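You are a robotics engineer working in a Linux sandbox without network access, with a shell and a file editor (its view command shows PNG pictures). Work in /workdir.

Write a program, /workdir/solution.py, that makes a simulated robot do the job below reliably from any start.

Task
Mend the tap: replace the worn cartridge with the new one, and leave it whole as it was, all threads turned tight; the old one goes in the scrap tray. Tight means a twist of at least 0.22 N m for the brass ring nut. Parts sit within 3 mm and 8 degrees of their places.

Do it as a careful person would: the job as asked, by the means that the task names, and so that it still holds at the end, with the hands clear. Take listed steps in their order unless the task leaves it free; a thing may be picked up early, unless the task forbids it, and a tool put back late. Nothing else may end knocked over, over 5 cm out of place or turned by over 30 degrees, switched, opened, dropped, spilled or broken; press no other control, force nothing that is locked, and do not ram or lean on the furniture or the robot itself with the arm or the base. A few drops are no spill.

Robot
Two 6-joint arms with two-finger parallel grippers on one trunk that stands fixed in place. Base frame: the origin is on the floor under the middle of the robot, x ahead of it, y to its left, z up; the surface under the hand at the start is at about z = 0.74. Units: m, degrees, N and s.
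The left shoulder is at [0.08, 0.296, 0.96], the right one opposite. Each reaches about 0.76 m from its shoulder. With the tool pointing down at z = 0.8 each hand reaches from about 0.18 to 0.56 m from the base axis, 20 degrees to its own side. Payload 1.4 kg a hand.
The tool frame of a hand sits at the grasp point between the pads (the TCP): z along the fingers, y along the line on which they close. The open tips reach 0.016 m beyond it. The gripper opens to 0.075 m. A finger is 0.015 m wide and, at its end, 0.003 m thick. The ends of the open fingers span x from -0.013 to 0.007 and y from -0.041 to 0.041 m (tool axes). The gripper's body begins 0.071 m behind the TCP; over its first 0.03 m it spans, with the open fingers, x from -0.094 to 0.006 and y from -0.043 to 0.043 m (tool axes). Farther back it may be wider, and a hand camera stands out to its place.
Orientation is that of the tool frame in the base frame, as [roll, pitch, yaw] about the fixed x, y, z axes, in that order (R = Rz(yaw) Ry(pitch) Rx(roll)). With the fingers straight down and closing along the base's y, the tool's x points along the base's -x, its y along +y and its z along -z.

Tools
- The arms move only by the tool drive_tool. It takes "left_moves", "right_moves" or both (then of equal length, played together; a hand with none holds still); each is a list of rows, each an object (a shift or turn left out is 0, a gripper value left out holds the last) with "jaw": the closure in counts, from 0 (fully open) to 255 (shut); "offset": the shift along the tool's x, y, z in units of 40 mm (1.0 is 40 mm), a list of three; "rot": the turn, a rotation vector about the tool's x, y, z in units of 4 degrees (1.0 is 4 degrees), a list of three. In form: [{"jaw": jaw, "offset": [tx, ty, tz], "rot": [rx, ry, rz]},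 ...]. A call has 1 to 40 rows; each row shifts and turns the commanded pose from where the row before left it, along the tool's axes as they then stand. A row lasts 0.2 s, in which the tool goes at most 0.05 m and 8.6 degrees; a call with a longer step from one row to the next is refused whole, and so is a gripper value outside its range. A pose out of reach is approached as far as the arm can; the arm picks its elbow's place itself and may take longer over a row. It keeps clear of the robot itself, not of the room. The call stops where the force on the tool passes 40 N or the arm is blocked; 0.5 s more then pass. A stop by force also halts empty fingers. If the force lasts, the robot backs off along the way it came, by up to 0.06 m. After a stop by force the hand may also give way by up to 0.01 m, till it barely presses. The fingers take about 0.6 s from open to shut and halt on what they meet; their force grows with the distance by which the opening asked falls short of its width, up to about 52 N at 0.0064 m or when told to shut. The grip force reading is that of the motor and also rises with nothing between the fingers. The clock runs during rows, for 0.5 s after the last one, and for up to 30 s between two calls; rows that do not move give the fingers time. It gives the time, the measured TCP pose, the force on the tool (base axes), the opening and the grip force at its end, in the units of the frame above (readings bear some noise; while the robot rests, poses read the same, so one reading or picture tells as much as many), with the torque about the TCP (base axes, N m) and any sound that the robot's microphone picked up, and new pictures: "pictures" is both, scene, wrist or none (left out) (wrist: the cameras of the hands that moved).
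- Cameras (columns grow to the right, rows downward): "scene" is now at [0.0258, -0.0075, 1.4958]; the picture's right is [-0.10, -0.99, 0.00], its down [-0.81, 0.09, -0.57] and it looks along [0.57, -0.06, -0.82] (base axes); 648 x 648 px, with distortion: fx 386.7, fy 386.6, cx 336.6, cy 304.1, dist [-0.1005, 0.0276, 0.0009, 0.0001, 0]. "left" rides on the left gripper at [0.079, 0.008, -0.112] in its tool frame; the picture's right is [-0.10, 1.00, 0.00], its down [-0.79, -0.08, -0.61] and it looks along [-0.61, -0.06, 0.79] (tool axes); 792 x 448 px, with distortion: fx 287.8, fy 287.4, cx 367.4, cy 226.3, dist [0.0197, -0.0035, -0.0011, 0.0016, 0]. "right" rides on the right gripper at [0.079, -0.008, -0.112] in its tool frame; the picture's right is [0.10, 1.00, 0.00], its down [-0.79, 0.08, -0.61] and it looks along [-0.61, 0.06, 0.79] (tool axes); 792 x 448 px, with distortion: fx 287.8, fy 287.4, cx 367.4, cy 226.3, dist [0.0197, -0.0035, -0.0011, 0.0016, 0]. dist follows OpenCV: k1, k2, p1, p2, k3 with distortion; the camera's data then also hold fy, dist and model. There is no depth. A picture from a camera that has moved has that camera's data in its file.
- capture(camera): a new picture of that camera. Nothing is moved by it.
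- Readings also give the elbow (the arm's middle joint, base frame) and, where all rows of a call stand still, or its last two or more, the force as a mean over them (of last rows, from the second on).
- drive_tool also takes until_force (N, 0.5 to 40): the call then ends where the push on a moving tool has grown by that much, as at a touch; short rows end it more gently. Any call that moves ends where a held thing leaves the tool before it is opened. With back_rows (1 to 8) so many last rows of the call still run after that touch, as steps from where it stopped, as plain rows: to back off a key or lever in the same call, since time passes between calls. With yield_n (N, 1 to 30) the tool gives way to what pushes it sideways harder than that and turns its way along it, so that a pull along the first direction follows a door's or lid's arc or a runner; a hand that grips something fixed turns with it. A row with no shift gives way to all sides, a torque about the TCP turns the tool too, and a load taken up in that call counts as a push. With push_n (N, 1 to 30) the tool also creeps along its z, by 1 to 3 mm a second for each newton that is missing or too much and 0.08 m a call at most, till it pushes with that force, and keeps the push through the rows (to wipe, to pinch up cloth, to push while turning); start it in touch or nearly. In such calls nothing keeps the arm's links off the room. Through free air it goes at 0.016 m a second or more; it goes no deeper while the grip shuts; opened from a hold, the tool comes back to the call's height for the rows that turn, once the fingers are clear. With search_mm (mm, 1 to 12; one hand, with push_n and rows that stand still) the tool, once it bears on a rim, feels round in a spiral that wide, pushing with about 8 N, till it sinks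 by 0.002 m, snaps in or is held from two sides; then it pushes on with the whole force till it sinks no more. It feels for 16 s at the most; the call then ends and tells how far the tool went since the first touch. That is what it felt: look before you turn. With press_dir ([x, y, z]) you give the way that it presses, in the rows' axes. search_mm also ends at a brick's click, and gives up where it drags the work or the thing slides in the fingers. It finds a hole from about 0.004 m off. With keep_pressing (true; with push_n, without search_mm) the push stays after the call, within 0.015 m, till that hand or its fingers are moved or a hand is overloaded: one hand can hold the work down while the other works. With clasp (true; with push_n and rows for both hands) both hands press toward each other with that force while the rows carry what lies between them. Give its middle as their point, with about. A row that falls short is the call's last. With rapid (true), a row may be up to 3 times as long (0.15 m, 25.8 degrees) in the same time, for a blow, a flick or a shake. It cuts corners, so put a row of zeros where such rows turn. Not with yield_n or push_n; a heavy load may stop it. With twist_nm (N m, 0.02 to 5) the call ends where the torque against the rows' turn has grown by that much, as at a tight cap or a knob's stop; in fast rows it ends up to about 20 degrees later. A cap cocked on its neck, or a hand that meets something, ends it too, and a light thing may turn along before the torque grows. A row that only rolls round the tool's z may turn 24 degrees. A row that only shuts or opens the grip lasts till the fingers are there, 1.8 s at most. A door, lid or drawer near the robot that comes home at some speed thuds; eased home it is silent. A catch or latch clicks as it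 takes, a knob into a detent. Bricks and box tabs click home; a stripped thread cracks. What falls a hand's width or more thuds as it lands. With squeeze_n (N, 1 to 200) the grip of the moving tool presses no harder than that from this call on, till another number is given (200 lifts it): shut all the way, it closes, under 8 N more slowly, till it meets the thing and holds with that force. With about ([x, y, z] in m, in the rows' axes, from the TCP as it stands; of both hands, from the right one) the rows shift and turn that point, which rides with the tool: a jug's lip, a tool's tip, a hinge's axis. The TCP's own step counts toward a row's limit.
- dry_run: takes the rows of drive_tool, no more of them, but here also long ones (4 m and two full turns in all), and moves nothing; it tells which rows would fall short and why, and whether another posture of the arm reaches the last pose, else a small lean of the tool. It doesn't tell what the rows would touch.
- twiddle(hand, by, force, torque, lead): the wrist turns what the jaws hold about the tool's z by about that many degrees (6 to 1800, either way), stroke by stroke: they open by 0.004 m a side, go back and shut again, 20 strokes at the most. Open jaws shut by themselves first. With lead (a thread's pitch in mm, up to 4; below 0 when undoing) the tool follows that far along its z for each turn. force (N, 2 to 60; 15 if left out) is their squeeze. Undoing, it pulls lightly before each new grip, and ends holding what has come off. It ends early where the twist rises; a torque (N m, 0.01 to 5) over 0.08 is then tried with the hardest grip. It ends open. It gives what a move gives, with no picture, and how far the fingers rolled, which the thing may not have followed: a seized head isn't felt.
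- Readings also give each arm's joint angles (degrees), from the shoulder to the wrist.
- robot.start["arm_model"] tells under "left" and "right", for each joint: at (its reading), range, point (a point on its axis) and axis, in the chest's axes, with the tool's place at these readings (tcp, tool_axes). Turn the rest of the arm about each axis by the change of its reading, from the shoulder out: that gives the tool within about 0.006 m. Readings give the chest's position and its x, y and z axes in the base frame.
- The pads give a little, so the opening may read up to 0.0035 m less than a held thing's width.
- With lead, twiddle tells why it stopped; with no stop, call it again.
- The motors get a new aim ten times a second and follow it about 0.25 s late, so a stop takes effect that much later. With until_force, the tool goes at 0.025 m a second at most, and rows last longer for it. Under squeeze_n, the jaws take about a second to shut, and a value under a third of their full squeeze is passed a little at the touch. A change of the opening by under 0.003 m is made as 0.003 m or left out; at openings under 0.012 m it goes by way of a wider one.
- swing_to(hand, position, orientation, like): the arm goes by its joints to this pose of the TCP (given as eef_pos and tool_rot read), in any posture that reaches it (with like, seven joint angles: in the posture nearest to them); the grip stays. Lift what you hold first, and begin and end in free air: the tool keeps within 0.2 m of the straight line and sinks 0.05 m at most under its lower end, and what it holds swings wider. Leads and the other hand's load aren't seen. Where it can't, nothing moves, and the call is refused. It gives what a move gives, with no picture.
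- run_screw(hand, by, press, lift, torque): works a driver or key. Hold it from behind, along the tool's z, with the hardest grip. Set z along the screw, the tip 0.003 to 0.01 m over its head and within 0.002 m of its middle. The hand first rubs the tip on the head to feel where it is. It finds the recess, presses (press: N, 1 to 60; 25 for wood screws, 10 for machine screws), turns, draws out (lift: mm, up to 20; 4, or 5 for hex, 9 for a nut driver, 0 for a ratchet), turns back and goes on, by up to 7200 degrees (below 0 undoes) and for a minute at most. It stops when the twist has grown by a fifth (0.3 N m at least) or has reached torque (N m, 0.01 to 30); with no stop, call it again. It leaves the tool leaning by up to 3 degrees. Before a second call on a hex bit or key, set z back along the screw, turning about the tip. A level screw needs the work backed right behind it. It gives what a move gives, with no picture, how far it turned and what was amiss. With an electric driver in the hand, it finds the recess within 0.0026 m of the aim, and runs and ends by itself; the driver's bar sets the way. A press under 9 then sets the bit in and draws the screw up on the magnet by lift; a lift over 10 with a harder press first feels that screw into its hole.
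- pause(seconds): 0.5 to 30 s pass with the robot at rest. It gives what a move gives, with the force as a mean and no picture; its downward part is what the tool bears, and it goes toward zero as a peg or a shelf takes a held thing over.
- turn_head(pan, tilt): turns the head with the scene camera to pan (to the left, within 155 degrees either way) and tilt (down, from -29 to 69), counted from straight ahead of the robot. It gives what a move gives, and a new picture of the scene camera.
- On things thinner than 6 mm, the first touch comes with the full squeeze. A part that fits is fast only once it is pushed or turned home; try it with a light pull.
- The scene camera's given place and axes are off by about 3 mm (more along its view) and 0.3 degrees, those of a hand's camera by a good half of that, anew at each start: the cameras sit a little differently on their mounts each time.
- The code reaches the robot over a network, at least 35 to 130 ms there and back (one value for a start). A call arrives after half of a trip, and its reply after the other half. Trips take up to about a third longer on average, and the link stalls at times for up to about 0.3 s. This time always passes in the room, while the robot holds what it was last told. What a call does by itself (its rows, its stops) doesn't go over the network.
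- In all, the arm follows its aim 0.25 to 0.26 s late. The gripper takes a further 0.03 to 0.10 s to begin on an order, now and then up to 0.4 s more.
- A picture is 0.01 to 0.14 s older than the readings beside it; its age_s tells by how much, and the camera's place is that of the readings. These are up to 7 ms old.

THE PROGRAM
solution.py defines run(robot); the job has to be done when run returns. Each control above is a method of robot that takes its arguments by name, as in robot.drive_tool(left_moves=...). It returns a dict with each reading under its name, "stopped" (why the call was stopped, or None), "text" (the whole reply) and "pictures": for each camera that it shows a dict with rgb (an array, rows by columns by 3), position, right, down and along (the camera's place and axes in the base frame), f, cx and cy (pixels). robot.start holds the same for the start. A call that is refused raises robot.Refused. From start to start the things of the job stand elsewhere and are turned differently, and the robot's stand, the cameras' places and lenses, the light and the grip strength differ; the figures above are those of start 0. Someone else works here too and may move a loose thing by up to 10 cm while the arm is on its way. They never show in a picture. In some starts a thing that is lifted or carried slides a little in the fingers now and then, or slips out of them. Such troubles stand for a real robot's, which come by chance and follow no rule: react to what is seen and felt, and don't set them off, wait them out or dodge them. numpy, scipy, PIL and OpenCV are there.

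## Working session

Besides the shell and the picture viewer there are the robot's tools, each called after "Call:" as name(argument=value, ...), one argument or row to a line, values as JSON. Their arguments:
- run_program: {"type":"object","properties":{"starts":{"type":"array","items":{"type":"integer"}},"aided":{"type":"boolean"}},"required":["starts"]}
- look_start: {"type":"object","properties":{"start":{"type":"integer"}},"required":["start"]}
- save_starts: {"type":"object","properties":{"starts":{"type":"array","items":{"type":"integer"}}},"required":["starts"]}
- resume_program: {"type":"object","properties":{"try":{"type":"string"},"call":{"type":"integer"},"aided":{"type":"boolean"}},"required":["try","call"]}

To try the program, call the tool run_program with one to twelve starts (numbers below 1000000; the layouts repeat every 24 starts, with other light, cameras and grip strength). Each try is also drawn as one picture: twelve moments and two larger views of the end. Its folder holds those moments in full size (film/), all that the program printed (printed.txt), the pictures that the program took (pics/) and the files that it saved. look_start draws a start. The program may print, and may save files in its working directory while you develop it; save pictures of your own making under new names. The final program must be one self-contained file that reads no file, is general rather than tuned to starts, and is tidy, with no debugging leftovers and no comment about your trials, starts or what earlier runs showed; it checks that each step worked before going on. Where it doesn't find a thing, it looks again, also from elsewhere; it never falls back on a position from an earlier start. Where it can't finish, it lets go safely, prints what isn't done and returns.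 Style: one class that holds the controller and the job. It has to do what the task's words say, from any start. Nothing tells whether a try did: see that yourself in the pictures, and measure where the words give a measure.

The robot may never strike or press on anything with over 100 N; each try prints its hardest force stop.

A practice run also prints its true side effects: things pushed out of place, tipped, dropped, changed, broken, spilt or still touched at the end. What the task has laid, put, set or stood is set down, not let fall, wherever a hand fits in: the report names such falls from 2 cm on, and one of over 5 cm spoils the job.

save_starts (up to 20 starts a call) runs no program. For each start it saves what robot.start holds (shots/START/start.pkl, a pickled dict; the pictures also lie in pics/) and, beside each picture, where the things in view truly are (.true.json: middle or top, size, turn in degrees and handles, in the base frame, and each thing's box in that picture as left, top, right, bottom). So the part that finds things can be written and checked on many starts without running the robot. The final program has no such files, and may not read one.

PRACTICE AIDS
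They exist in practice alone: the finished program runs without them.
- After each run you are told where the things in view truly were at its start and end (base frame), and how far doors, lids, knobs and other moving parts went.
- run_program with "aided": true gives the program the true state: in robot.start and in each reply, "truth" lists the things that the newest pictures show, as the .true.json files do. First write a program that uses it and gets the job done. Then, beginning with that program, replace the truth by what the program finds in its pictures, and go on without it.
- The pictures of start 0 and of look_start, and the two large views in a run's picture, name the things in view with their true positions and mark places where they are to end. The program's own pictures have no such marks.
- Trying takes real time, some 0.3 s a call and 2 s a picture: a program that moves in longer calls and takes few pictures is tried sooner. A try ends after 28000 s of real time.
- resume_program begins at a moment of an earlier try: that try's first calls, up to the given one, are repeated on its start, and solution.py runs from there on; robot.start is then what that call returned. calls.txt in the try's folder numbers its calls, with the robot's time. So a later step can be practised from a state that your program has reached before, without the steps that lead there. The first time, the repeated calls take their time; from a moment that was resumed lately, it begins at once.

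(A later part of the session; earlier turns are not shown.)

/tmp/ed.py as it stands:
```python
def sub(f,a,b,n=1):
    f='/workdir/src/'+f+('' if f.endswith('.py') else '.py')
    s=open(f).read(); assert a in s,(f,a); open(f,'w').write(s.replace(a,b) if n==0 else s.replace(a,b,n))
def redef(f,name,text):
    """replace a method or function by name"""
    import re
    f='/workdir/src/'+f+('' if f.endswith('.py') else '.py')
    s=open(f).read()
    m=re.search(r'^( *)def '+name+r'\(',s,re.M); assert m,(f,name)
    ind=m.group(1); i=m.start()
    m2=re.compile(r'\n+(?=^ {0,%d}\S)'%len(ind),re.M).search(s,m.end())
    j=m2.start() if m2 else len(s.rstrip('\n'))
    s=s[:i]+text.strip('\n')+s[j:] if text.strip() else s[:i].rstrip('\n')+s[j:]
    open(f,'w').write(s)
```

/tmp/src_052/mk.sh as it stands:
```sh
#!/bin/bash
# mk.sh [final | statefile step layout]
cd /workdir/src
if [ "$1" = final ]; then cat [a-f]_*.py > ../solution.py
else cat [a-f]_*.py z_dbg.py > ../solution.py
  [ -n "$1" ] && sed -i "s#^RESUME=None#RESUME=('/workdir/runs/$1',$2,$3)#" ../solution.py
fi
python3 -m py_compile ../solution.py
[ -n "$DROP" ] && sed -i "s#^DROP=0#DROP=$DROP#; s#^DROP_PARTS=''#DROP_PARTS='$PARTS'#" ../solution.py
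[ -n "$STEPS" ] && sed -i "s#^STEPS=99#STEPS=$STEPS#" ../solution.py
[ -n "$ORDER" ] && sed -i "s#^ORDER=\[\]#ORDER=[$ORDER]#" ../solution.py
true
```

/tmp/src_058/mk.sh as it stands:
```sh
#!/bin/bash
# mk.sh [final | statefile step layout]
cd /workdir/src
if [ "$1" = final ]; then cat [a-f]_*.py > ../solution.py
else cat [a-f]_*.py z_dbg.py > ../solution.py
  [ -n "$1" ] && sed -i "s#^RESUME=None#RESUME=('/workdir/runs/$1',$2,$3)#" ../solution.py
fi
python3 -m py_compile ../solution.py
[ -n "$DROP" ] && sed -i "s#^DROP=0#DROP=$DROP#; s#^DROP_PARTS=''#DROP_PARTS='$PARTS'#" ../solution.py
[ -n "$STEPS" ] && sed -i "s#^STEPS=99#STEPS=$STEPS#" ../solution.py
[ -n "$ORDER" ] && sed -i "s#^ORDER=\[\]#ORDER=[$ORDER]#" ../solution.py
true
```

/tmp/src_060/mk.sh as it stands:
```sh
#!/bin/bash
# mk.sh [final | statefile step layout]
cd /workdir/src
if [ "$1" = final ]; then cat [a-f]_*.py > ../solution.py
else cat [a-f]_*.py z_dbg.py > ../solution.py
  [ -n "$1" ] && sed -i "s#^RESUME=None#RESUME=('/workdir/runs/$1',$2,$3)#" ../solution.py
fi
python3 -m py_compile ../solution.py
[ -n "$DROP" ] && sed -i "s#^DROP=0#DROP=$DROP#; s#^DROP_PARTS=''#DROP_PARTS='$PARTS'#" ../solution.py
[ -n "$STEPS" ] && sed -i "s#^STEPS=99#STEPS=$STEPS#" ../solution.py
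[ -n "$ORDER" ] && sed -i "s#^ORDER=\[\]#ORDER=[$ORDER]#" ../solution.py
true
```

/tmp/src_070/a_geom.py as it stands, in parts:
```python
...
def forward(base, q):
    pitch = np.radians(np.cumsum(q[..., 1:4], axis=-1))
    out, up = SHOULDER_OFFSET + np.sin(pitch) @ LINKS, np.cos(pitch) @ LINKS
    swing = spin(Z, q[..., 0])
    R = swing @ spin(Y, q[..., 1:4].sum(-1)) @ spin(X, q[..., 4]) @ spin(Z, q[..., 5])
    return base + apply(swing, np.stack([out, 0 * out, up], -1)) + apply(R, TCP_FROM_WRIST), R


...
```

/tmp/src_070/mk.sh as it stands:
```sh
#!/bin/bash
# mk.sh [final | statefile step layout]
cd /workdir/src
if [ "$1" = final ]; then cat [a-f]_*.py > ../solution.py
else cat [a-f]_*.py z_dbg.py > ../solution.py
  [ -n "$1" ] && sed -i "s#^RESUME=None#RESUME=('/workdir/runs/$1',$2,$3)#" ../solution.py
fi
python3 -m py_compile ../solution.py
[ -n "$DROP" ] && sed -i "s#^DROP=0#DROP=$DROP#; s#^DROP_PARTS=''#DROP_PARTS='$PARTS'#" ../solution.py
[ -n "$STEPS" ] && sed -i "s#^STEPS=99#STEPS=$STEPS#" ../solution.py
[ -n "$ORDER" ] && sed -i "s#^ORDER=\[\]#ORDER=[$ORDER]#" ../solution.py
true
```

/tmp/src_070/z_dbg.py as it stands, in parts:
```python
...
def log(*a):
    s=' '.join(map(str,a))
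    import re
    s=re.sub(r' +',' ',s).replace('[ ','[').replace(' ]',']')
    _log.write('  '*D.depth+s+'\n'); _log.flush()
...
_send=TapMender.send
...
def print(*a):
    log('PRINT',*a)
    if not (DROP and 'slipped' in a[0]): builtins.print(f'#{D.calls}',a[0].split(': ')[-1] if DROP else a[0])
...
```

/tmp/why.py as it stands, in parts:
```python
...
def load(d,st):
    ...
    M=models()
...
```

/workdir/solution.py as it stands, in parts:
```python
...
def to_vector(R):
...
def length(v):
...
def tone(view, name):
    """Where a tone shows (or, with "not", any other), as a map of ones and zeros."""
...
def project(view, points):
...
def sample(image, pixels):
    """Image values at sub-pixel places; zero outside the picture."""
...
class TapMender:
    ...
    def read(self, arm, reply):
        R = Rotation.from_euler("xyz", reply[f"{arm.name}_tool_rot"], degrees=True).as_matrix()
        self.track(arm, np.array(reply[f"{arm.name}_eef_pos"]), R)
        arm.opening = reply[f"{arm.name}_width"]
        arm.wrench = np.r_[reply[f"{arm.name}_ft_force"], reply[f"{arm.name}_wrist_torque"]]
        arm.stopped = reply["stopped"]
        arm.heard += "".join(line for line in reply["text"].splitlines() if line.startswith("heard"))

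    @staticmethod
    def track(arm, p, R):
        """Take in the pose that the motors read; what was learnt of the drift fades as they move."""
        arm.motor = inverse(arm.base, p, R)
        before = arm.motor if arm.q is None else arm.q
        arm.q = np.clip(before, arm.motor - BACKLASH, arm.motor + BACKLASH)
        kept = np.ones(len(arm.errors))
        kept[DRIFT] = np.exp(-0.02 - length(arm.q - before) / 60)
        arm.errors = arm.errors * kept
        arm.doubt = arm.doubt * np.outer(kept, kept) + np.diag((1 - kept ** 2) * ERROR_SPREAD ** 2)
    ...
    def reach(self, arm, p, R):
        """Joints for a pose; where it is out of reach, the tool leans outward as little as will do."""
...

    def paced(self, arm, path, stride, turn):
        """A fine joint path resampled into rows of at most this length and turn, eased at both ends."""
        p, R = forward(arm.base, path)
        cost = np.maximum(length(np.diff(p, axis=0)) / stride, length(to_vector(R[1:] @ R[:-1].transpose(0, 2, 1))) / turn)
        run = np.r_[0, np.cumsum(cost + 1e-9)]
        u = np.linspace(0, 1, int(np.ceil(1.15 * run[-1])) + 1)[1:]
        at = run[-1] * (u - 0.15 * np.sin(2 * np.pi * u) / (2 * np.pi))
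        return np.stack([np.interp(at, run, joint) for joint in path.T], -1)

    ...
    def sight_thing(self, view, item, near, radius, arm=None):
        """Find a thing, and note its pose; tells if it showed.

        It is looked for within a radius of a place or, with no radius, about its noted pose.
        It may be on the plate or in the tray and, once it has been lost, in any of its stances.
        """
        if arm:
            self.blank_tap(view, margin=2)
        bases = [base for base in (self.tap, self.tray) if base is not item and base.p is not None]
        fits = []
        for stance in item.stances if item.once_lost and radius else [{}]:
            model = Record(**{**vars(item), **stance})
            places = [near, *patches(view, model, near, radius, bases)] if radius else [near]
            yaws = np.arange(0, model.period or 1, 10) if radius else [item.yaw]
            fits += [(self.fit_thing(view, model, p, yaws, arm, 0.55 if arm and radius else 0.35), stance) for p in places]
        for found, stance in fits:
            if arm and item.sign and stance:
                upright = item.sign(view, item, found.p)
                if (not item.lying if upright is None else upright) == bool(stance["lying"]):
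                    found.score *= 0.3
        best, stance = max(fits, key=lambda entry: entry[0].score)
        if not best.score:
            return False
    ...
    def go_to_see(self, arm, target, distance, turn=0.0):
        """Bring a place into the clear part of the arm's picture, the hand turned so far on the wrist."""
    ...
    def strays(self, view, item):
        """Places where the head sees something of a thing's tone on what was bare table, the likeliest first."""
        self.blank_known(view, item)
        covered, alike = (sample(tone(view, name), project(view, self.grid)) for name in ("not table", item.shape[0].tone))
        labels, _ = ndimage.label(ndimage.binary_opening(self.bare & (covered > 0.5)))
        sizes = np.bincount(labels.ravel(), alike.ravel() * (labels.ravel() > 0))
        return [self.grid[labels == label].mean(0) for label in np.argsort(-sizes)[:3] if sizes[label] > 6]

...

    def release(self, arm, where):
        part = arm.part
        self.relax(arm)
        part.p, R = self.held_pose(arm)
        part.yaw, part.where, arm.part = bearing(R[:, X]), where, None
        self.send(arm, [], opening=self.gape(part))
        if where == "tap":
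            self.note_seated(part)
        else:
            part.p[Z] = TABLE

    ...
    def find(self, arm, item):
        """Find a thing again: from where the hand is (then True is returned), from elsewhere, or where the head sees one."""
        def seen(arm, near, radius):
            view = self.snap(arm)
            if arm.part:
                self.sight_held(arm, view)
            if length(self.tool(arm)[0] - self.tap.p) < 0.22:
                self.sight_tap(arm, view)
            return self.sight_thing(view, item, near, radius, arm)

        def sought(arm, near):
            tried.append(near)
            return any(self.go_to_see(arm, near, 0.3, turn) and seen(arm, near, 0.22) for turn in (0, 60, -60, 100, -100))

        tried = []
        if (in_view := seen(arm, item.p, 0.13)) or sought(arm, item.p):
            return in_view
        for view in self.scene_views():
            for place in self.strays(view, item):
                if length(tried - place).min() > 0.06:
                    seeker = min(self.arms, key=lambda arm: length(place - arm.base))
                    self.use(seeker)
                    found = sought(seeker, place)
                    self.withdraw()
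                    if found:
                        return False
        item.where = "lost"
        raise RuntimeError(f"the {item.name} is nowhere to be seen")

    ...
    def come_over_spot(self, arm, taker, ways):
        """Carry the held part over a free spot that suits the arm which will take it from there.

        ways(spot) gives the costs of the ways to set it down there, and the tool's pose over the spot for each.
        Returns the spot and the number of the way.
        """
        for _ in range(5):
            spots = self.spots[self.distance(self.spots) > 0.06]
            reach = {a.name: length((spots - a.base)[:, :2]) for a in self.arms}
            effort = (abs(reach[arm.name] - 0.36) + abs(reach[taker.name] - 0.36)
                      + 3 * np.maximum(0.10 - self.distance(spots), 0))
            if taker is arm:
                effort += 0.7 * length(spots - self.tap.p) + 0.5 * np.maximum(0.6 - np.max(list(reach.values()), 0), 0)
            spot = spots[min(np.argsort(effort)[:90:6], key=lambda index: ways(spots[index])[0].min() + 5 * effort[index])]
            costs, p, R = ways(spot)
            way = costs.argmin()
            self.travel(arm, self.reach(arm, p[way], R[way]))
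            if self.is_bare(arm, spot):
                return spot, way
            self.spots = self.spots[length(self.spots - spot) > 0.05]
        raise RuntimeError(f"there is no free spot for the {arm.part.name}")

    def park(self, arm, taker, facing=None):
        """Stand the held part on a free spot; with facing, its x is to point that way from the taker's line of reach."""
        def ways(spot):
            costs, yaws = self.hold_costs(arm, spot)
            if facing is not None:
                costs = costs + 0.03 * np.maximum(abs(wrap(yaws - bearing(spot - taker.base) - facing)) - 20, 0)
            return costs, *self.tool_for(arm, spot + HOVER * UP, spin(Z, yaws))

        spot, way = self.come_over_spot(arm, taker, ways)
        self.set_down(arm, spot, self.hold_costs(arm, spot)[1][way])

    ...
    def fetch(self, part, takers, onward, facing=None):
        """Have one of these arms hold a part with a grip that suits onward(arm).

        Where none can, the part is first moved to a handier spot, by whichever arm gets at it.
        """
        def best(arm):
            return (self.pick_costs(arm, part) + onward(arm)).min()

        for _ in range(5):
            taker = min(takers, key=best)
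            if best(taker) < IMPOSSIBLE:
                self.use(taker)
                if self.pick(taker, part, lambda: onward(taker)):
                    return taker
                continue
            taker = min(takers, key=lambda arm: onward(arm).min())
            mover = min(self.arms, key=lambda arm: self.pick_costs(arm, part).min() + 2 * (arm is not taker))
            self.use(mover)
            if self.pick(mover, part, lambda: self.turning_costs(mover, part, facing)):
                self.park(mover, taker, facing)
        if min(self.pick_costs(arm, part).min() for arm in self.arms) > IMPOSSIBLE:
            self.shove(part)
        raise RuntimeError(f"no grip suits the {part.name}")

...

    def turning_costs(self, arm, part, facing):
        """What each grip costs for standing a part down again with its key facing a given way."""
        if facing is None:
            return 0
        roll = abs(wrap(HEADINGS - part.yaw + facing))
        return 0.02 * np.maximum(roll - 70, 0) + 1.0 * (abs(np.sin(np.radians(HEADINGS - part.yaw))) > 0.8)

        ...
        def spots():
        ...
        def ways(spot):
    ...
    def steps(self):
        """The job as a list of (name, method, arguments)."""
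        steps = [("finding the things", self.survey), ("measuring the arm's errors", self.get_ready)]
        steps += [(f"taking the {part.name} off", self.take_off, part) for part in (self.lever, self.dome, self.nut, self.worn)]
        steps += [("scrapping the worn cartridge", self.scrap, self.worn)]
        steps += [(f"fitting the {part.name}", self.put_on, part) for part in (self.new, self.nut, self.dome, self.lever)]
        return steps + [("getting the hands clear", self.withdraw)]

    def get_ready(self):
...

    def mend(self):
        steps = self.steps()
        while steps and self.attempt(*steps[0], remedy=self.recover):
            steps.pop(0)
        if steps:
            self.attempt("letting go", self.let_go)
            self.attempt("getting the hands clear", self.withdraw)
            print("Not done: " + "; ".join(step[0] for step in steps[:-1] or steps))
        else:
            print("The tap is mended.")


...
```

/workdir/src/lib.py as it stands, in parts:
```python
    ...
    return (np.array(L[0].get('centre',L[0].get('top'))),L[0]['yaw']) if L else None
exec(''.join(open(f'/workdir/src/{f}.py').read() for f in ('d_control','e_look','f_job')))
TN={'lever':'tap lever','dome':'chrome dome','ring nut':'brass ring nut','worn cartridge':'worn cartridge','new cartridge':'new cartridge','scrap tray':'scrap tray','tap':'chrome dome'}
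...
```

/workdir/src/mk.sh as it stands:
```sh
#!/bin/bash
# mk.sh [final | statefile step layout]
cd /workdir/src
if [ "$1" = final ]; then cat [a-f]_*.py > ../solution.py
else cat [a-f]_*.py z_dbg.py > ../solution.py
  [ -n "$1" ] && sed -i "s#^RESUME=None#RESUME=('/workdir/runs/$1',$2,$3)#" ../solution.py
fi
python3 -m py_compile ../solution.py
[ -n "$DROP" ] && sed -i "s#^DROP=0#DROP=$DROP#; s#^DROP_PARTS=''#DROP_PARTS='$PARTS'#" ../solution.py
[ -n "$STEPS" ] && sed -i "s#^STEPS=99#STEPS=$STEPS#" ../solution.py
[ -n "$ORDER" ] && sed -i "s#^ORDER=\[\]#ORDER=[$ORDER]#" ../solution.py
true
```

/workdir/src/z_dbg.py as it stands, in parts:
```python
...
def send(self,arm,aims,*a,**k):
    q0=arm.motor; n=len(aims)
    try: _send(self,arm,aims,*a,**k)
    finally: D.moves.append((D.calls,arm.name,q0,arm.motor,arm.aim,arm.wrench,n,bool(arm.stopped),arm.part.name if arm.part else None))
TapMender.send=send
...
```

```bash
cd /workdir; cat > /tmp/e1.py <<'EOF'
exec(open('/tmp/ed.py').read())
sub('d_control','''        cost = np.maximum(length(np.diff(p, axis=0)) / stride, length(to_vector(R[1:] @ R[:-1].transpose(0, 2, 1))) / turn)
''','''        shifts, turns = np.diff(p, axis=0), to_vector(R[1:] @ R[:-1].transpose(0, 2, 1))
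        cost = np.maximum(length(shifts) / stride, length(turns) / turn)
''')
sub('d_control','''    def paced(self, arm, path, stride, turn):''','''    @staticmethod
    def paced(arm, path, stride, turn):''')
sub('e_look','''        fits = []
        for stance in item.stances''','''        least_share = 0.55 if arm and radius else 0.35
        fits = []
        for stance in item.stances''')
sub('e_look','yaws, arm, 0.55 if arm and radius else 0.35), stance)','yaws, arm, least_share), stance)')
sub('e_look','''        covered, alike = (sample(tone(view, name), project(view, self.grid)) for name in ("not table", item.shape[0].tone))
''','''        pixels = project(view, self.grid)
        covered, alike = (sample(tone(view, name), pixels) for name in ("not table", item.shape[0].tone))
''')
sub('f_job','''"""Find a thing again: from where the hand is (then True is returned), from elsewhere, or where the head sees one."""''','''"""Find a thing again: from where the hand is, from other sides, or wherever the head sees its like.

        Tells whether the hand could stay where it was.
        """''')
sub('f_job','''            return any(self.go_to_see(arm, near, 0.3, turn) and seen(arm, near, 0.22) for turn in (0, 60, -60, 100, -100))
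''','''            turns = (0, 60, -60, 100, -100)
            return any(self.go_to_see(arm, near, 0.3, turn) and seen(arm, near, 0.22) for turn in turns)
''')
sub('f_job','''            spot = spots[min(np.argsort(effort)[:90:6], key=lambda index: ways(spots[index])[0].min() + 5 * effort[index])]
''','''            handiest = np.argsort(effort)[:90:6]
            spot = spots[min(handiest, key=lambda index: ways(spots[index])[0].min() + 5 * effort[index])]
''')
sub('f_job','''with facing, its x is to point that way from the taker's line of reach."""''','''facing is the bearing of its x from the taker's line of reach."""''')
sub('f_job','''        steps = [("finding the things", self.survey), ("measuring the arm's errors", self.get_ready)]
        steps += [(f"taking the {part.name} off", self.take_off, part) for part in (self.lever, self.dome, self.nut, self.worn)]
        steps += [("scrapping the worn cartridge", self.scrap, self.worn)]
        steps += [(f"fitting the {part.name}", self.put_on, part) for part in (self.new, self.nut, self.dome, self.lever)]
        return steps + [("getting the hands clear", self.withdraw)]
''','''        outer = [self.lever, self.dome, self.nut]
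        return [("finding the things", self.survey),
                ("measuring the arm's errors", self.get_ready),
                *((f"taking the {part.name} off", self.take_off, part) for part in (*outer, self.worn)),
                ("scrapping the worn cartridge", self.scrap, self.worn),
                *((f"fitting the {part.name}", self.put_on, part) for part in (self.new, *reversed(outer))),
                ("getting the hands clear", self.withdraw)]
''')
sub('f_job','''    def turning_costs(self, arm, part, facing):''','''    @staticmethod
    def turning_costs(part, facing):''')
sub('f_job','self.turning_costs(mover, part, facing)','self.turning_costs(part, facing)')
sub('f_job','''    def release(self, arm, where):
''','''    def release(self, arm, where):
        """Open the fingers, and note the part as being on the tap, on the table or lost."""
''')
sub('f_job','''    def mend(self):
''','''    def mend(self):
        """Do the steps in their order; where one can't be done, let go and tell what is left."""
''')
EOF
python3 /tmp/e1.py; src/mk.sh final; awk 'length>120{print FILENAME": "FNR": "length": "$0}' src/[a-f]_*.py; grep -n "open(\|import \|truth\|start[0-9]" solution.py; rm -rf /tmp/src_072; cp -r src /tmp/src_072
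```

```text
7:from types import SimpleNamespace as Record
9:import cv2
10:import numpy as np
11:from scipy import ndimage
12:from scipy.spatial.transform import Rotation
```

Call:
run_program(
  starts=[140,141,142,143,144,145,146,147,148,149,150,151],
)

```text
start 140: the program ran to its end; ended at 570 s after 407 calls; force stops 0; side effects: none; picture: runs/072_start140/film.png
truly, at the start (base frame, m): new cartridge middle [0.545, -0.018, 0.773], turned 57.0 degrees; chrome dome middle [0.49, 0.2, 0.832], turned -90.0 degrees; tap lever middle [0.49, 0.168, 0.871], turned -90.0 degrees; scrap tray top [0.301, 0.016, 0.744], turned -97.0 degrees; 60 mm tile wedge middle [0.305, -0.41, 0.746], turned -99.0 degrees; scrap tray middle [0.301, 0.016, 0.755], turned -97.0 degrees
truly, at the end (base frame, m): new cartridge middle [0.488, 0.199, 0.838], turned -90.0 degrees; brass ring nut middle [0.49, 0.2, 0.83], turned -29.0 degrees; chrome dome middle [0.49, 0.2, 0.832], turned -80.0 degrees; tap lever middle [0.49, 0.168, 0.871], turned -90.0 degrees; worn cartridge middle [0.299, 0.018, 0.777], turned -131.0 degrees; scrap tray top [0.301, 0.016, 0.744], turned -97.0 degrees; 60 mm tile wedge middle [0.305, -0.41, 0.746], turned -99.0 degrees
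Setback while taking the lever off: the lever slipped out of the fingers
Setback while taking the ring nut off: the ring nut slipped out of the fingers
Setback while fitting the new cartridge: the new cartridge slipped out of the fingers
The tap is mended.

start 141: the program ran to its end; ended at 597 s after 440 calls; force stops 0; side effects: none; picture: runs/072_start141/film.png
truly, at the start (base frame, m): new cartridge middle [0.487, 0.017, 0.773], turned -98.0 degrees; chrome dome middle [0.49, 0.25, 0.832], turned -90.0 degrees; tap lever middle [0.49, 0.218, 0.871], turned -90.0 degrees; scrap tray top [0.396, -0.169, 0.744], turned -13.0 degrees; 60 mm tile wedge middle [0.305, -0.36, 0.746], turned -99.0 degrees; scrap tray middle [0.396, -0.169, 0.755], turned -13.0 degrees
truly, at the end (base frame, m): new cartridge middle [0.488, 0.25, 0.838], turned -91.0 degrees; brass ring nut middle [0.49, 0.25, 0.83], turned -32.0 degrees; chrome dome middle [0.49, 0.25, 0.832], turned -120.0 degrees; tap lever middle [0.49, 0.218, 0.871], turned -90.0 degrees; worn cartridge middle [0.396, -0.169, 0.777], turned -168.0 degrees; scrap tray top [0.396, -0.169, 0.744], turned -13.0 degrees; 60 mm tile wedge middle [0.305, -0.36, 0.746], turned -99.0 degrees
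The tap is mended.

start 142: the program ran to its end; ended at 657 s after 492 calls; force stops 0; side effects: none; picture: runs/072_start142/film.png
truly, at the start (base frame, m): new cartridge middle [0.492, 0.086, 0.773], turned 7.0 degrees; chrome dome middle [0.54, 0.25, 0.832], turned -90.0 degrees; tap lever middle [0.54, 0.218, 0.871], turned -90.0 degrees; scrap tray top [0.436, -0.231, 0.744], turned -83.0 degrees; scrap tray middle [0.436, -0.231, 0.755], turned -83.0 degrees; 60 mm tile wedge middle [0.355, -0.36, 0.746], turned -99.0 degrees
truly, at the end (base frame, m): new cartridge middle [0.539, 0.25, 0.838], turned -90.0 degrees; brass ring nut middle [0.54, 0.25, 0.83], turned -37.0 degrees; chrome dome middle [0.54, 0.25, 0.832], turned 46.0 degrees; tap lever middle [0.54, 0.218, 0.871], turned -90.0 degrees; worn cartridge middle [0.438, -0.23, 0.777], turned -161.0 degrees; scrap tray top [0.436, -0.231, 0.744], turned -83.0 degrees
The tap is mended.

start 143: the program ran to its end; ended at 651 s after 480 calls; force stops 0; side effects: none; picture: runs/072_start143/film.png
truly, at the start (base frame, m): new cartridge middle [0.432, -0.103, 0.773], turned 17.0 degrees; chrome dome middle [0.49, 0.25, 0.832], turned -90.0 degrees; tap lever middle [0.49, 0.218, 0.871], turned -90.0 degrees; scrap tray top [0.57, -0.168, 0.744], turned 61.0 degrees; 60 mm tile wedge middle [0.305, -0.36, 0.746], turned -99.0 degrees; scrap tray middle [0.57, -0.168, 0.755], turned 61.0 degrees
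truly, at the end (base frame, m): new cartridge middle [0.489, 0.25, 0.838], turned -90.0 degrees; brass ring nut middle [0.49, 0.25, 0.83], turned -24.0 degrees; chrome dome middle [0.49, 0.25, 0.832], turned -39.0 degrees; tap lever middle [0.49, 0.218, 0.871], turned -90.0 degrees; worn cartridge middle [0.574, -0.17, 0.777], turned -70.0 degrees; scrap tray top [0.57, -0.168, 0.744], turned 61.0 degrees; 60 mm tile wedge middle [0.305, -0.36, 0.746], turned -99.0 degrees
Setback while fitting the lever: the lever slipped out of the fingers
The tap is mended.

start 144: the program ran to its end; ended at 641 s after 468 calls; force stops 0; side effects: none; picture: runs/072_start144/film.png
truly, at the start (base frame, m): new cartridge middle [0.59, 0.044, 0.773], turned 65.0 degrees; chrome dome middle [0.49, 0.2, 0.832], turned -90.0 degrees; tap lever middle [0.49, 0.168, 0.871], turned -90.0 degrees; scrap tray top [0.5, -0.272, 0.744], turned -105.0 degrees; scrap tray middle [0.5, -0.272, 0.755], turned -105.0 degrees; 60 mm tile wedge middle [0.305, -0.41, 0.746], turned -99.0 degrees
truly, at the end (base frame, m): new cartridge middle [0.488, 0.2, 0.838], turned -90.0 degrees; brass ring nut middle [0.49, 0.2, 0.83], turned -40.0 degrees; chrome dome middle [0.49, 0.2, 0.832], turned -71.0 degrees; tap lever middle [0.49, 0.168, 0.871], turned -89.0 degrees; worn cartridge middle [0.501, -0.272, 0.777], turned 139.0 degrees; scrap tray top [0.5, -0.272, 0.744], turned -105.0 degrees; 60 mm tile wedge middle [0.305, -0.41, 0.746], turned -99.0 degrees
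The tap is mended.

start 145: the program ran to its end; ended at 621 s after 462 calls; force stops 0; side effects: none; picture: runs/072_start145/film.png
truly, at the start (base frame, m): new cartridge middle [0.37, -0.139, 0.773], turned -38.0 degrees; chrome dome middle [0.49, 0.2, 0.832], turned -90.0 degrees; tap lever middle [0.49, 0.167, 0.871], turned -90.0 degrees; scrap tray top [0.553, -0.171, 0.744], turned -129.0 degrees; scrap tray middle [0.553, -0.171, 0.755], turned -129.0 degrees; 60 mm tile wedge middle [0.305, -0.41, 0.746], turned -99.0 degrees
truly, at the end (base frame, m): new cartridge middle [0.488, 0.2, 0.838], turned -91.0 degrees; brass ring nut middle [0.49, 0.2, 0.83], turned -46.0 degrees; chrome dome middle [0.49, 0.2, 0.832], turned -67.0 degrees; tap lever middle [0.49, 0.167, 0.871], turned -90.0 degrees; worn cartridge middle [0.551, -0.173, 0.777], turned -131.0 degrees; scrap tray top [0.553, -0.171, 0.744], turned -129.0 degrees; 60 mm tile wedge middle [0.305, -0.41, 0.746], turned -99.0 degrees
Setback while fitting the lever: the lever is no longer where it was
The tap is mended.

start 146: the program ran to its end; ended at 674 s after 508 calls; force stops 0; side effects: none; picture: runs/072_start146/film.png
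truly, at the start (base frame, m): new cartridge middle [0.45, -0.106, 0.773], turned -122.0 degrees; chrome dome middle [0.54, 0.3, 0.832], turned -90.0 degrees; tap lever middle [0.54, 0.268, 0.871], turned -90.0 degrees; scrap tray top [0.492, -0.274, 0.744], turned -99.0 degrees; 60 mm tile wedge middle [0.355, -0.31, 0.746], turned -99.0 degrees; scrap tray middle [0.492, -0.274, 0.755], turned -99.0 degrees
truly, at the end (base frame, m): new cartridge middle [0.539, 0.3, 0.838], turned -90.0 degrees; brass ring nut middle [0.54, 0.3, 0.83], turned -51.0 degrees; chrome dome middle [0.54, 0.3, 0.832], turned 144.0 degrees; tap lever middle [0.54, 0.268, 0.871], turned -89.0 degrees; worn cartridge middle [0.493, -0.273, 0.777], turned 148.0 degrees; scrap tray top [0.492, -0.274, 0.744], turned -99.0 degrees
Setback while taking the dome off: the dome slipped out of the fingers
Setback while taking the dome off: the dome is no longer where it was
Setback while scrapping the worn cartridge: row 6 steps farther than a row can; nothing moved
The tap is mended.

start 147: the program ran to its end; ended at 662 s after 480 calls; force stops 0; side effects: none; picture: runs/072_start147/film.png
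truly, at the start (base frame, m): new cartridge middle [0.574, -0.128, 0.773], turned 159.0 degrees; chrome dome middle [0.49, 0.25, 0.832], turned -90.0 degrees; tap lever middle [0.49, 0.218, 0.871], turned -90.0 degrees; scrap tray top [0.412, -0.284, 0.744], turned -91.0 degrees; scrap tray middle [0.412, -0.284, 0.755], turned -91.0 degrees; 60 mm tile wedge middle [0.305, -0.36, 0.746], turned -99.0 degrees; leaflet middle [0.752, -0.056, 0.873], turned -100.0 degrees
truly, at the end (base frame, m): new cartridge middle [0.488, 0.25, 0.838], turned -90.0 degrees; brass ring nut middle [0.49, 0.25, 0.83], turned -39.0 degrees; chrome dome middle [0.49, 0.25, 0.832], turned -69.0 degrees; tap lever middle [0.49, 0.218, 0.871], turned -90.0 degrees; worn cartridge middle [0.416, -0.284, 0.777], turned 160.0 degrees; scrap tray top [0.412, -0.284, 0.744], turned -91.0 degrees; 60 mm tile wedge middle [0.305, -0.36, 0.746], turned -99.0 degrees
The tap is mended.

start 148: the program ran to its end; ended at 642 s after 507 calls; force stops 0; side effects: none; picture: runs/072_start148/film.png
truly, at the start (base frame, m): new cartridge middle [0.472, -0.116, 0.773], turned 128.0 degrees; chrome dome middle [0.49, 0.3, 0.832], turned -90.0 degrees; tap lever middle [0.49, 0.268, 0.871], turned -90.0 degrees; scrap tray top [0.455, 0.033, 0.744], turned -86.0 degrees; 60 mm tile wedge middle [0.305, -0.31, 0.746], turned -99.0 degrees; scrap tray middle [0.455, 0.033, 0.755], turned -86.0 degrees
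truly, at the end (base frame, m): new cartridge middle [0.488, 0.3, 0.838], turned -90.0 degrees; brass ring nut middle [0.49, 0.3, 0.83], turned -32.0 degrees; chrome dome middle [0.49, 0.3, 0.832], turned -63.0 degrees; tap lever middle [0.488, 0.268, 0.871], turned -94.0 degrees; worn cartridge middle [0.459, 0.035, 0.777], turned -140.0 degrees; scrap tray top [0.455, 0.033, 0.744], turned -86.0 degrees; 60 mm tile wedge middle [0.305, -0.31, 0.746], turned -99.0 degrees
The tap is mended.

start 149: the program ran to its end; ended at 672 s after 506 calls; force stops 0; side effects: none; picture: runs/072_start149/film.png
truly, at the start (base frame, m): new cartridge middle [0.607, 0.148, 0.773], turned 115.0 degrees; chrome dome middle [0.49, 0.25, 0.832], turned -90.0 degrees; tap lever middle [0.49, 0.218, 0.871], turned -90.0 degrees; scrap tray top [0.56, -0.244, 0.744], turned -123.0 degrees; 60 mm tile wedge middle [0.305, -0.36, 0.746], turned -99.0 degrees; scrap tray middle [0.56, -0.244, 0.755], turned -123.0 degrees
truly, at the end (base frame, m): new cartridge middle [0.488, 0.25, 0.838], turned -90.0 degrees; brass ring nut middle [0.49, 0.25, 0.83], turned -47.0 degrees; chrome dome middle [0.49, 0.25, 0.832], turned -70.0 degrees; tap lever middle [0.49, 0.218, 0.871], turned -89.0 degrees; worn cartridge middle [0.568, -0.245, 0.777], turned -160.0 degrees; scrap tray top [0.56, -0.244, 0.744], turned -123.0 degrees; 60 mm tile wedge middle [0.305, -0.36, 0.746], turned -99.0 degrees
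The tap is mended.

start 150: the program ran to its end; ended at 625 s after 456 calls; force stops 0; side effects: none; picture: runs/072_start150/film.png
truly, at the start (base frame, m): new cartridge middle [0.337, 0.238, 0.773], turned -105.0 degrees; chrome dome middle [0.49, 0.3, 0.832], turned -90.0 degrees; tap lever middle [0.49, 0.268, 0.871], turned -90.0 degrees; scrap tray top [0.438, -0.14, 0.744], turned -68.0 degrees; 60 mm tile wedge middle [0.305, -0.31, 0.746], turned -99.0 degrees; scrap tray middle [0.438, -0.14, 0.755], turned -68.0 degrees
truly, at the end (base frame, m): new cartridge middle [0.488, 0.3, 0.838], turned -91.0 degrees; brass ring nut middle [0.49, 0.3, 0.83], turned -47.0 degrees; chrome dome middle [0.49, 0.3, 0.832], turned -131.0 degrees; tap lever middle [0.49, 0.268, 0.871], turned -90.0 degrees; worn cartridge middle [0.438, -0.139, 0.777], turned -169.0 degrees; scrap tray top [0.438, -0.14, 0.744], turned -68.0 degrees; 60 mm tile wedge middle [0.305, -0.31, 0.746], turned -99.0 degrees
The tap is mended.

start 151: the program ran to its end; ended at 624 s after 484 calls; force stops 0; side effects: none; picture: runs/072_start151/film.png
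truly, at the start (base frame, m): new cartridge middle [0.529, 0.197, 0.773], turned 127.0 degrees; chrome dome middle [0.49, 0.35, 0.832], turned -90.0 degrees; tap lever middle [0.49, 0.318, 0.871], turned -90.0 degrees; scrap tray top [0.445, -0.191, 0.744], turned -54.0 degrees; 60 mm tile wedge middle [0.305, -0.26, 0.746], turned -99.0 degrees; scrap tray middle [0.445, -0.191, 0.755], turned -54.0 degrees
truly, at the end (base frame, m): new cartridge middle [0.489, 0.35, 0.838], turned -90.0 degrees; brass ring nut middle [0.49, 0.35, 0.83], turned -39.0 degrees; chrome dome middle [0.49, 0.35, 0.832], turned -110.0 degrees; tap lever middle [0.49, 0.318, 0.871], turned -90.0 degrees; worn cartridge middle [0.444, -0.189, 0.777], turned 159.0 degrees; scrap tray top [0.445, -0.191, 0.744], turned -54.0 degrees
The tap is mended.
```

```bash
cd /workdir; cat runs/072_start146/printed.txt; grep -n -i "refus" runs/072_start146/calls.txt | cut -c1-300; head -c 600 runs/072_start146/calls.txt; grep -l "steps farther" runs/*/printed.txt runs/*/log.txt
```

```text
Setback while taking the dome off: the dome slipped out of the fingers
Setback while taking the dome off: the dome is no longer where it was
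Setback while scrapping the worn cartridge: row 6 steps farther than a row can; nothing moved
The tap is mended.
1 3.8 s drive_tool
2 7.8 s drive_tool
3 8.8 s turn_head
4 13.8 s drive_tool
5 13.9 s capture
6 16.6 s drive_tool
7 16.6 s capture
8 20.3 s drive_tool
9 20.4 s capture
10 26.0 s drive_tool
11 26.0 s capture
12 27.2 s drive_tool
13 28.0 s drive_tool
14 28.8 s drive_tool
15 29.5 s drive_tool
16 29.6 s capture
17 31.3 s drive_tool
18 31.4 s capture
19 32.6 s drive_tool
20 33.8 s drive_tool
21 34.9 s drive_tool
22 35.7 s drive_tool
23 36.6 s drive_tool
24 36.7 s capture
25 41.3 s drive_tool
26 41.5 s capture
27 42.9 s drive_tool
28 43.6 s drive_tool
29 44.4 s drive_tool
30 45.1 s drive_tool
31 45.9runs/009_start4/printed.txt
runs/010_start4/printed.txt
runs/015_start4/printed.txt
runs/072_start146/printed.txt
```

View /workdir/runs/072_start146/film.png

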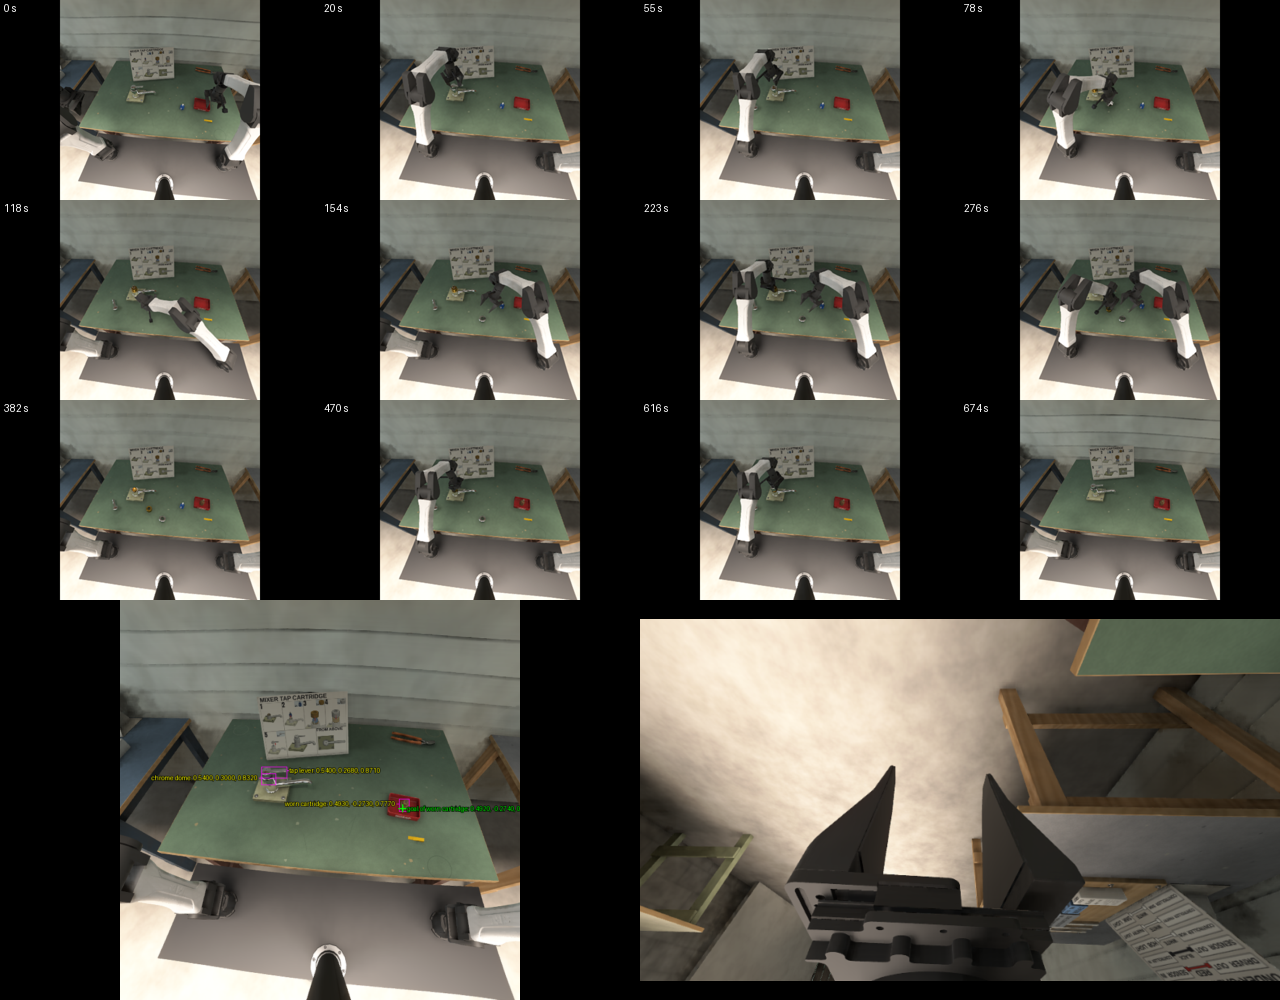

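```bash
cd /workdir; cp solution.py /tmp/final_072.py; python3 - <<'EOF'
exec(open('/tmp/ed.py').read())
sub('z_dbg','''    try: _send(self,arm,aims,*a,**k)
''','''    aim0=arm.aim
    try: _send(self,arm,aims,*a,**k)
    except self.robot.Refused: log('REFUSED',arm.name,arm.q,aim0,'\\n',np.array(aims),traceback.format_stack(limit=7)); raise
''')
EOF
src/mk.sh
```

```text
(no output)
```

Call:
run_program(
  starts=[146],
  aided=true,
)

```text
start 146: the program ran to its end; ended at 587 s after 448 calls; force stops 0; side effects: none; picture: runs/073_start146/film.png
truly, at the start (base frame, m): new cartridge middle [0.45, -0.106, 0.773], turned -122.0 degrees; chrome dome middle [0.54, 0.3, 0.832], turned -90.0 degrees; tap lever middle [0.54, 0.268, 0.871], turned -90.0 degrees; scrap tray top [0.492, -0.274, 0.744], turned -99.0 degrees; 60 mm tile wedge middle [0.355, -0.31, 0.746], turned -99.0 degrees; scrap tray middle [0.492, -0.274, 0.755], turned -99.0 degrees
truly, at the end (base frame, m): new cartridge middle [0.538, 0.3, 0.838], turned -91.0 degrees; chrome dome middle [0.54, 0.3, 0.832], turned -87.0 degrees; tap lever middle [0.54, 0.268, 0.871], turned -90.0 degrees; worn cartridge middle [0.494, -0.273, 0.777], turned 138.0 degrees; scrap tray top [0.492, -0.274, 0.744], turned -99.0 degrees
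#448 The tap is mended.
```

```bash
cd /workdir; python3 - <<'EOF'
import glob,json,os,numpy as np
np.set_printoptions(precision=3,suppress=True)
d='runs/072_start146'
calls=[l.split() for l in open(d+'/calls.txt')]
files=sorted((f for f in glob.glob(d+'/pics/*.json') if not os.path.basename(f).startswith('000') and 'true' not in f),key=lambda f:int(os.path.basename(f).split('_')[0]))
k=0; out=[]; buf=''
for c in calls:
    t=float(c[1])
    if c[3] in('capture','turn_head'):
        j=json.load(open(files[k])); k+=1
        if 225<t<385: print(buf,'\n   pic',k,'call',c[0],t,os.path.basename(files[k-1]),np.array(j['position']),np.array(j['along']),np.array(j['right']))
        buf=''
    else: buf+=f' {c[0]}:{t}'+(' '.join(c[4:]))
EOF
```

```text
 159:216.7 160:223.1 161:224.2 162:225.4 163:226.2 164:227.1 165:233.3 
   pic 34 call 166 233.3 195_left.json [0.551 0.393 0.939] [-0.118 -0.715 -0.689] [ 0.99  -0.141 -0.023]
 167:234.2 168:234.9 169:236.6 170:242.9 171:244.1 172:245.3 173:246.0 174:247.4 175:253.7 
   pic 35 call 176 253.7 207_left.json [0.551 0.393 0.94 ] [-0.115 -0.717 -0.688] [ 0.99  -0.141 -0.018]
 177:254.5 178:256.2 179:262.4 180:263.6 181:264.3 182:266.3 
   pic 36 call 183 266.3 215_left.json [0.544 0.203 0.998] [-0.041  0.763 -0.645] [-0.999 -0.04   0.016]
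 184:271.0 
   pic 37 call 185 271.0 217_left.json [0.321 0.208 0.936] [ 0.625 -0.371 -0.687] [0.546 0.837 0.044]
 186:272.4 187:273.2 188:273.9 189:274.7 190:275.4 191:276.2 192:277.0 193:277.7 194:278.7 195:280.2 196:283.2 
   pic 38 call 197 283.3 230_left.json [0.444 0.301 1.01 ] [ 0.73  -0.003 -0.683] [0.039 0.999 0.038]
 198:284.7 199:285.4 200:286.3 201:287.0 202:287.8 
   pic 39 call 203 287.8 236_left.json [0.445 0.3   0.942] [ 0.736 -0.013 -0.677] [0.048 0.998 0.033]
 204:288.6 205:289.4 206:290.2 
   pic 40 call 207 290.2 240_left.json [0.444 0.302 0.946] [ 0.73  -0.012 -0.684] [0.043 0.999 0.029]
 208:291.4 
   pic 41 call 209 291.5 243_left.json [0.445 0.301 0.946] [ 0.73  -0.009 -0.683] [0.041 0.999 0.031]
 210:292.7 211:293.8 212:295.0 213:295.8 214:296.5 
   pic 42 call 215 296.6 249_left.json [0.444 0.298 0.98 ] [ 0.726 -0.019 -0.688] [0.058 0.998 0.034]
 216:298.9 
   pic 43 call 217 298.9 251_left.json [0.376 0.131 1.005] [ 0.698 -0.383 -0.605] [0.507 0.861 0.041]
 218:299.7 219:300.5 220:301.3 221:302.0 222:302.8 223:303.5 224:306.0 
   pic 44 call 225 306.0 260_left.json [0.292 0.327 0.958] [ 0.742 -0.016 -0.67 ] [0.044 0.999 0.025]
 226:307.4 227:308.2 228:309.0 229:309.7 230:310.5 231:311.2 232:312.0 233:312.9 234:314.5 235:315.3 236:321.5 237:322.9 
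   pic 45 call 238 322.9 274_left.json [0.298 0.324 0.964] [ 0.665 -0.014 -0.747] [0.053 0.998 0.028]
 239:323.9 
   pic 46 call 240 324.0 277_left.json [0.298 0.326 0.939] [ 0.668 -0.016 -0.744] [0.05  0.999 0.023]
 241:325.2 
   pic 47 call 242 325.2 279_left.json [0.297 0.326 0.889] [ 0.664 -0.01  -0.748] [0.046 0.999 0.027]
 243:326.9 244:328.5 
   pic 48 call 245 328.6 282_left.json [0.295 0.326 0.963] [ 0.661 -0.008 -0.751] [0.047 0.999 0.03 ]
 246:332.0 
   pic 49 call 247 332.0 284_left.json [0.226 0.012 0.964] [ 0.326 -0.578 -0.748] [0.891 0.452 0.04 ]
 248:333.4 249:334.2 250:334.9 251:335.7 252:336.5 253:337.2 254:338.0 255:338.7 256:339.7 257:341.4 258:348.1 259:354.9 
   pic 50 call 260 354.9 298_right.json [ 0.233 -0.148  0.964] [ 0.254  0.627 -0.737] [-0.918  0.395  0.02 ]
 261:356.0 
   pic 51 call 262 356.1 300_right.json [ 0.234 -0.145  0.937] [ 0.262  0.614 -0.745] [-0.916  0.401  0.008]
 263:357.3 
   pic 52 call 264 357.3 302_right.json [ 0.232 -0.145  0.883] [ 0.257  0.622 -0.74 ] [-0.918  0.397  0.015]
 265:358.1 266:358.9 267:360.5 268:362.1 
   pic 53 call 269 362.1 308_right.json [ 0.233 -0.148  0.958] [ 0.265  0.616 -0.742] [-0.912  0.409  0.014]
 270:365.0 
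   pic 54 call 271 365.0 310_right.json [ 0.405 -0.289  0.967] [ 0.659  0.075 -0.748] [-0.106  0.994  0.006]
 272:366.6 273:367.5 274:368.2 275:369.0 276:369.8 277:370.5 278:371.4 279:372.1 280:372.9 281:373.6 282:374.4 283:375.4 284:376.9 
   pic 55 call 285 377.0 324_right.json [ 0.404 -0.286  0.965] [ 0.659  0.087 -0.747] [-0.112  0.994  0.017]
 
   pic 56 call 286 377.3 325_right.json [ 0.404 -0.286  0.965] [ 0.659  0.087 -0.747] [-0.112  0.994  0.017]
```

```bash
cd /workdir; src/pv 0.8 2 072_start146:42,43,44,f7; cat runs/009_start4/printed.txt | grep -B2 -A2 "steps farther" | cut -c1-200 | head -20
```

```text
Refused: row 1 steps farther than a row can; nothing moved
```

View /tmp/m.png

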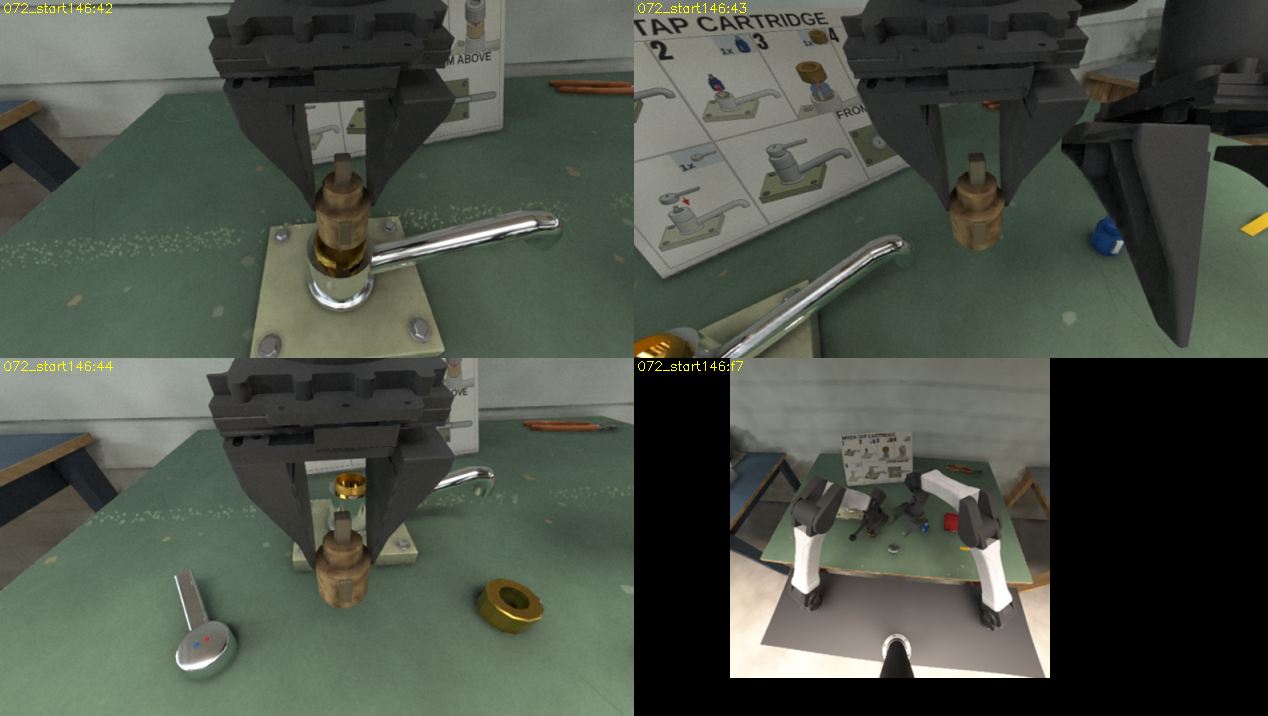

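```bash
cd /workdir; cat > /tmp/t31.py <<'EOF'
exec(open('/workdir/src/lib.py').read())
E=[]
for f in sorted(glob.glob('/workdir/runs/0[4-7]*_start*/looks.pkl')):
    try: looks,moves=pickle.load(open(f,'rb'))
    except Exception as e: continue
    for m in moves:
        if m[6]>3 and not m[7]:
            a,b=forward(np.zeros(3),m[3]),forward(np.zeros(3),m[4])
            E.append((length(a[0]-b[0])*1e3,length(to_vector(a[1]@b[1].T)),f.split('/')[-2],m[0],m[1],m[3],m[4],m[8]))
E.sort(key=lambda e:-e[0]); print(len(E),np.percentile([e[0] for e in E],[50,90,99,99.9]))
for e in E[:14]: print(round(e[0]),round(e[1]),*e[2:])
EOF
python3 /tmp/t31.py
```

```text
6878 [ 6.26 11.12 17.77 27.2 ]
177 140 071_start139 234 left [-32.33  63.22  17.44 100.7   -4.54 100.93] [ -3.93  56.73  30.25  96.41   3.73 -10.31] new cartridge
101 6 060_start122 79 left [ -14.92   59.76   38.47   87.18  -11.88 -103.86] [ -14.86   50.42   32.81   96.11  -11.68 -103.62] dome
76 3 060_start122 76 left [ -15.27   59.08   50.07   74.13  -11.97 -104.54] [ -14.87   51.76   46.21   82.81  -12.01 -104.8 ] dome
65 11 052_start105 427 right [-6.15 43.19 87.44  7.21 35.91 33.46] [-2.21 43.16 89.43 15.97 31.83 36.06] None
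64 11 052_start105 406 right [-6.02 43.53 86.59  8.1  35.83 33.46] [-2.38 43.29 89.21 15.95 31.65 35.93] None
28 4 042_start89 646 left [-9.66 42.75 53.03 86.45 12.52 83.97] [-8.53 40.06 52.63 87.3   9.42 84.  ] lever
28 1 048_start95 66 left [-34.06  32.81  84.38  63.05  -0.59  -3.46] [-34.28  30.41  81.2   67.71  -0.89  -3.86] None
27 0 061_start120 149 left [-13.08   7.72 104.66  28.34   1.8    2.8 ] [-13.32   4.58 101.78  34.39   1.18   2.72] None
27 7 053_start105 454 right [-2.87 57.81 55.71 58.89 46.23 86.19] [-2.12 57.78 57.16 62.68 44.47 84.7 ] None
24 1 059_start118 546 left [-10.7   50.25  29.53  96.6    2.23  78.55] [-10.22  51.35  32.97  92.95   1.65  79.2 ] None
24 6 053_start105 478 right [-2.91 58.42 54.52 60.83 46.73 86.61] [-2.32 57.73 57.15 62.62 44.79 84.46] None
23 6 053_start105 503 right [-3.24 57.56 56.4  58.9  46.42 85.26] [-2.43 57.73 57.48 62.12 44.88 84.33] None
22 4 053_start105 431 right [-3.24 58.57 53.87 61.26 46.18 84.73] [-2.48 58.37 56.09 62.77 44.65 84.16] None
22 2 042_start99 212 left [-42.7   62.51  35.79  28.78  -8.99 -10.31] [-42.59  60.9   35.38  28.62  -9.04 -10.43] new cartridge
```

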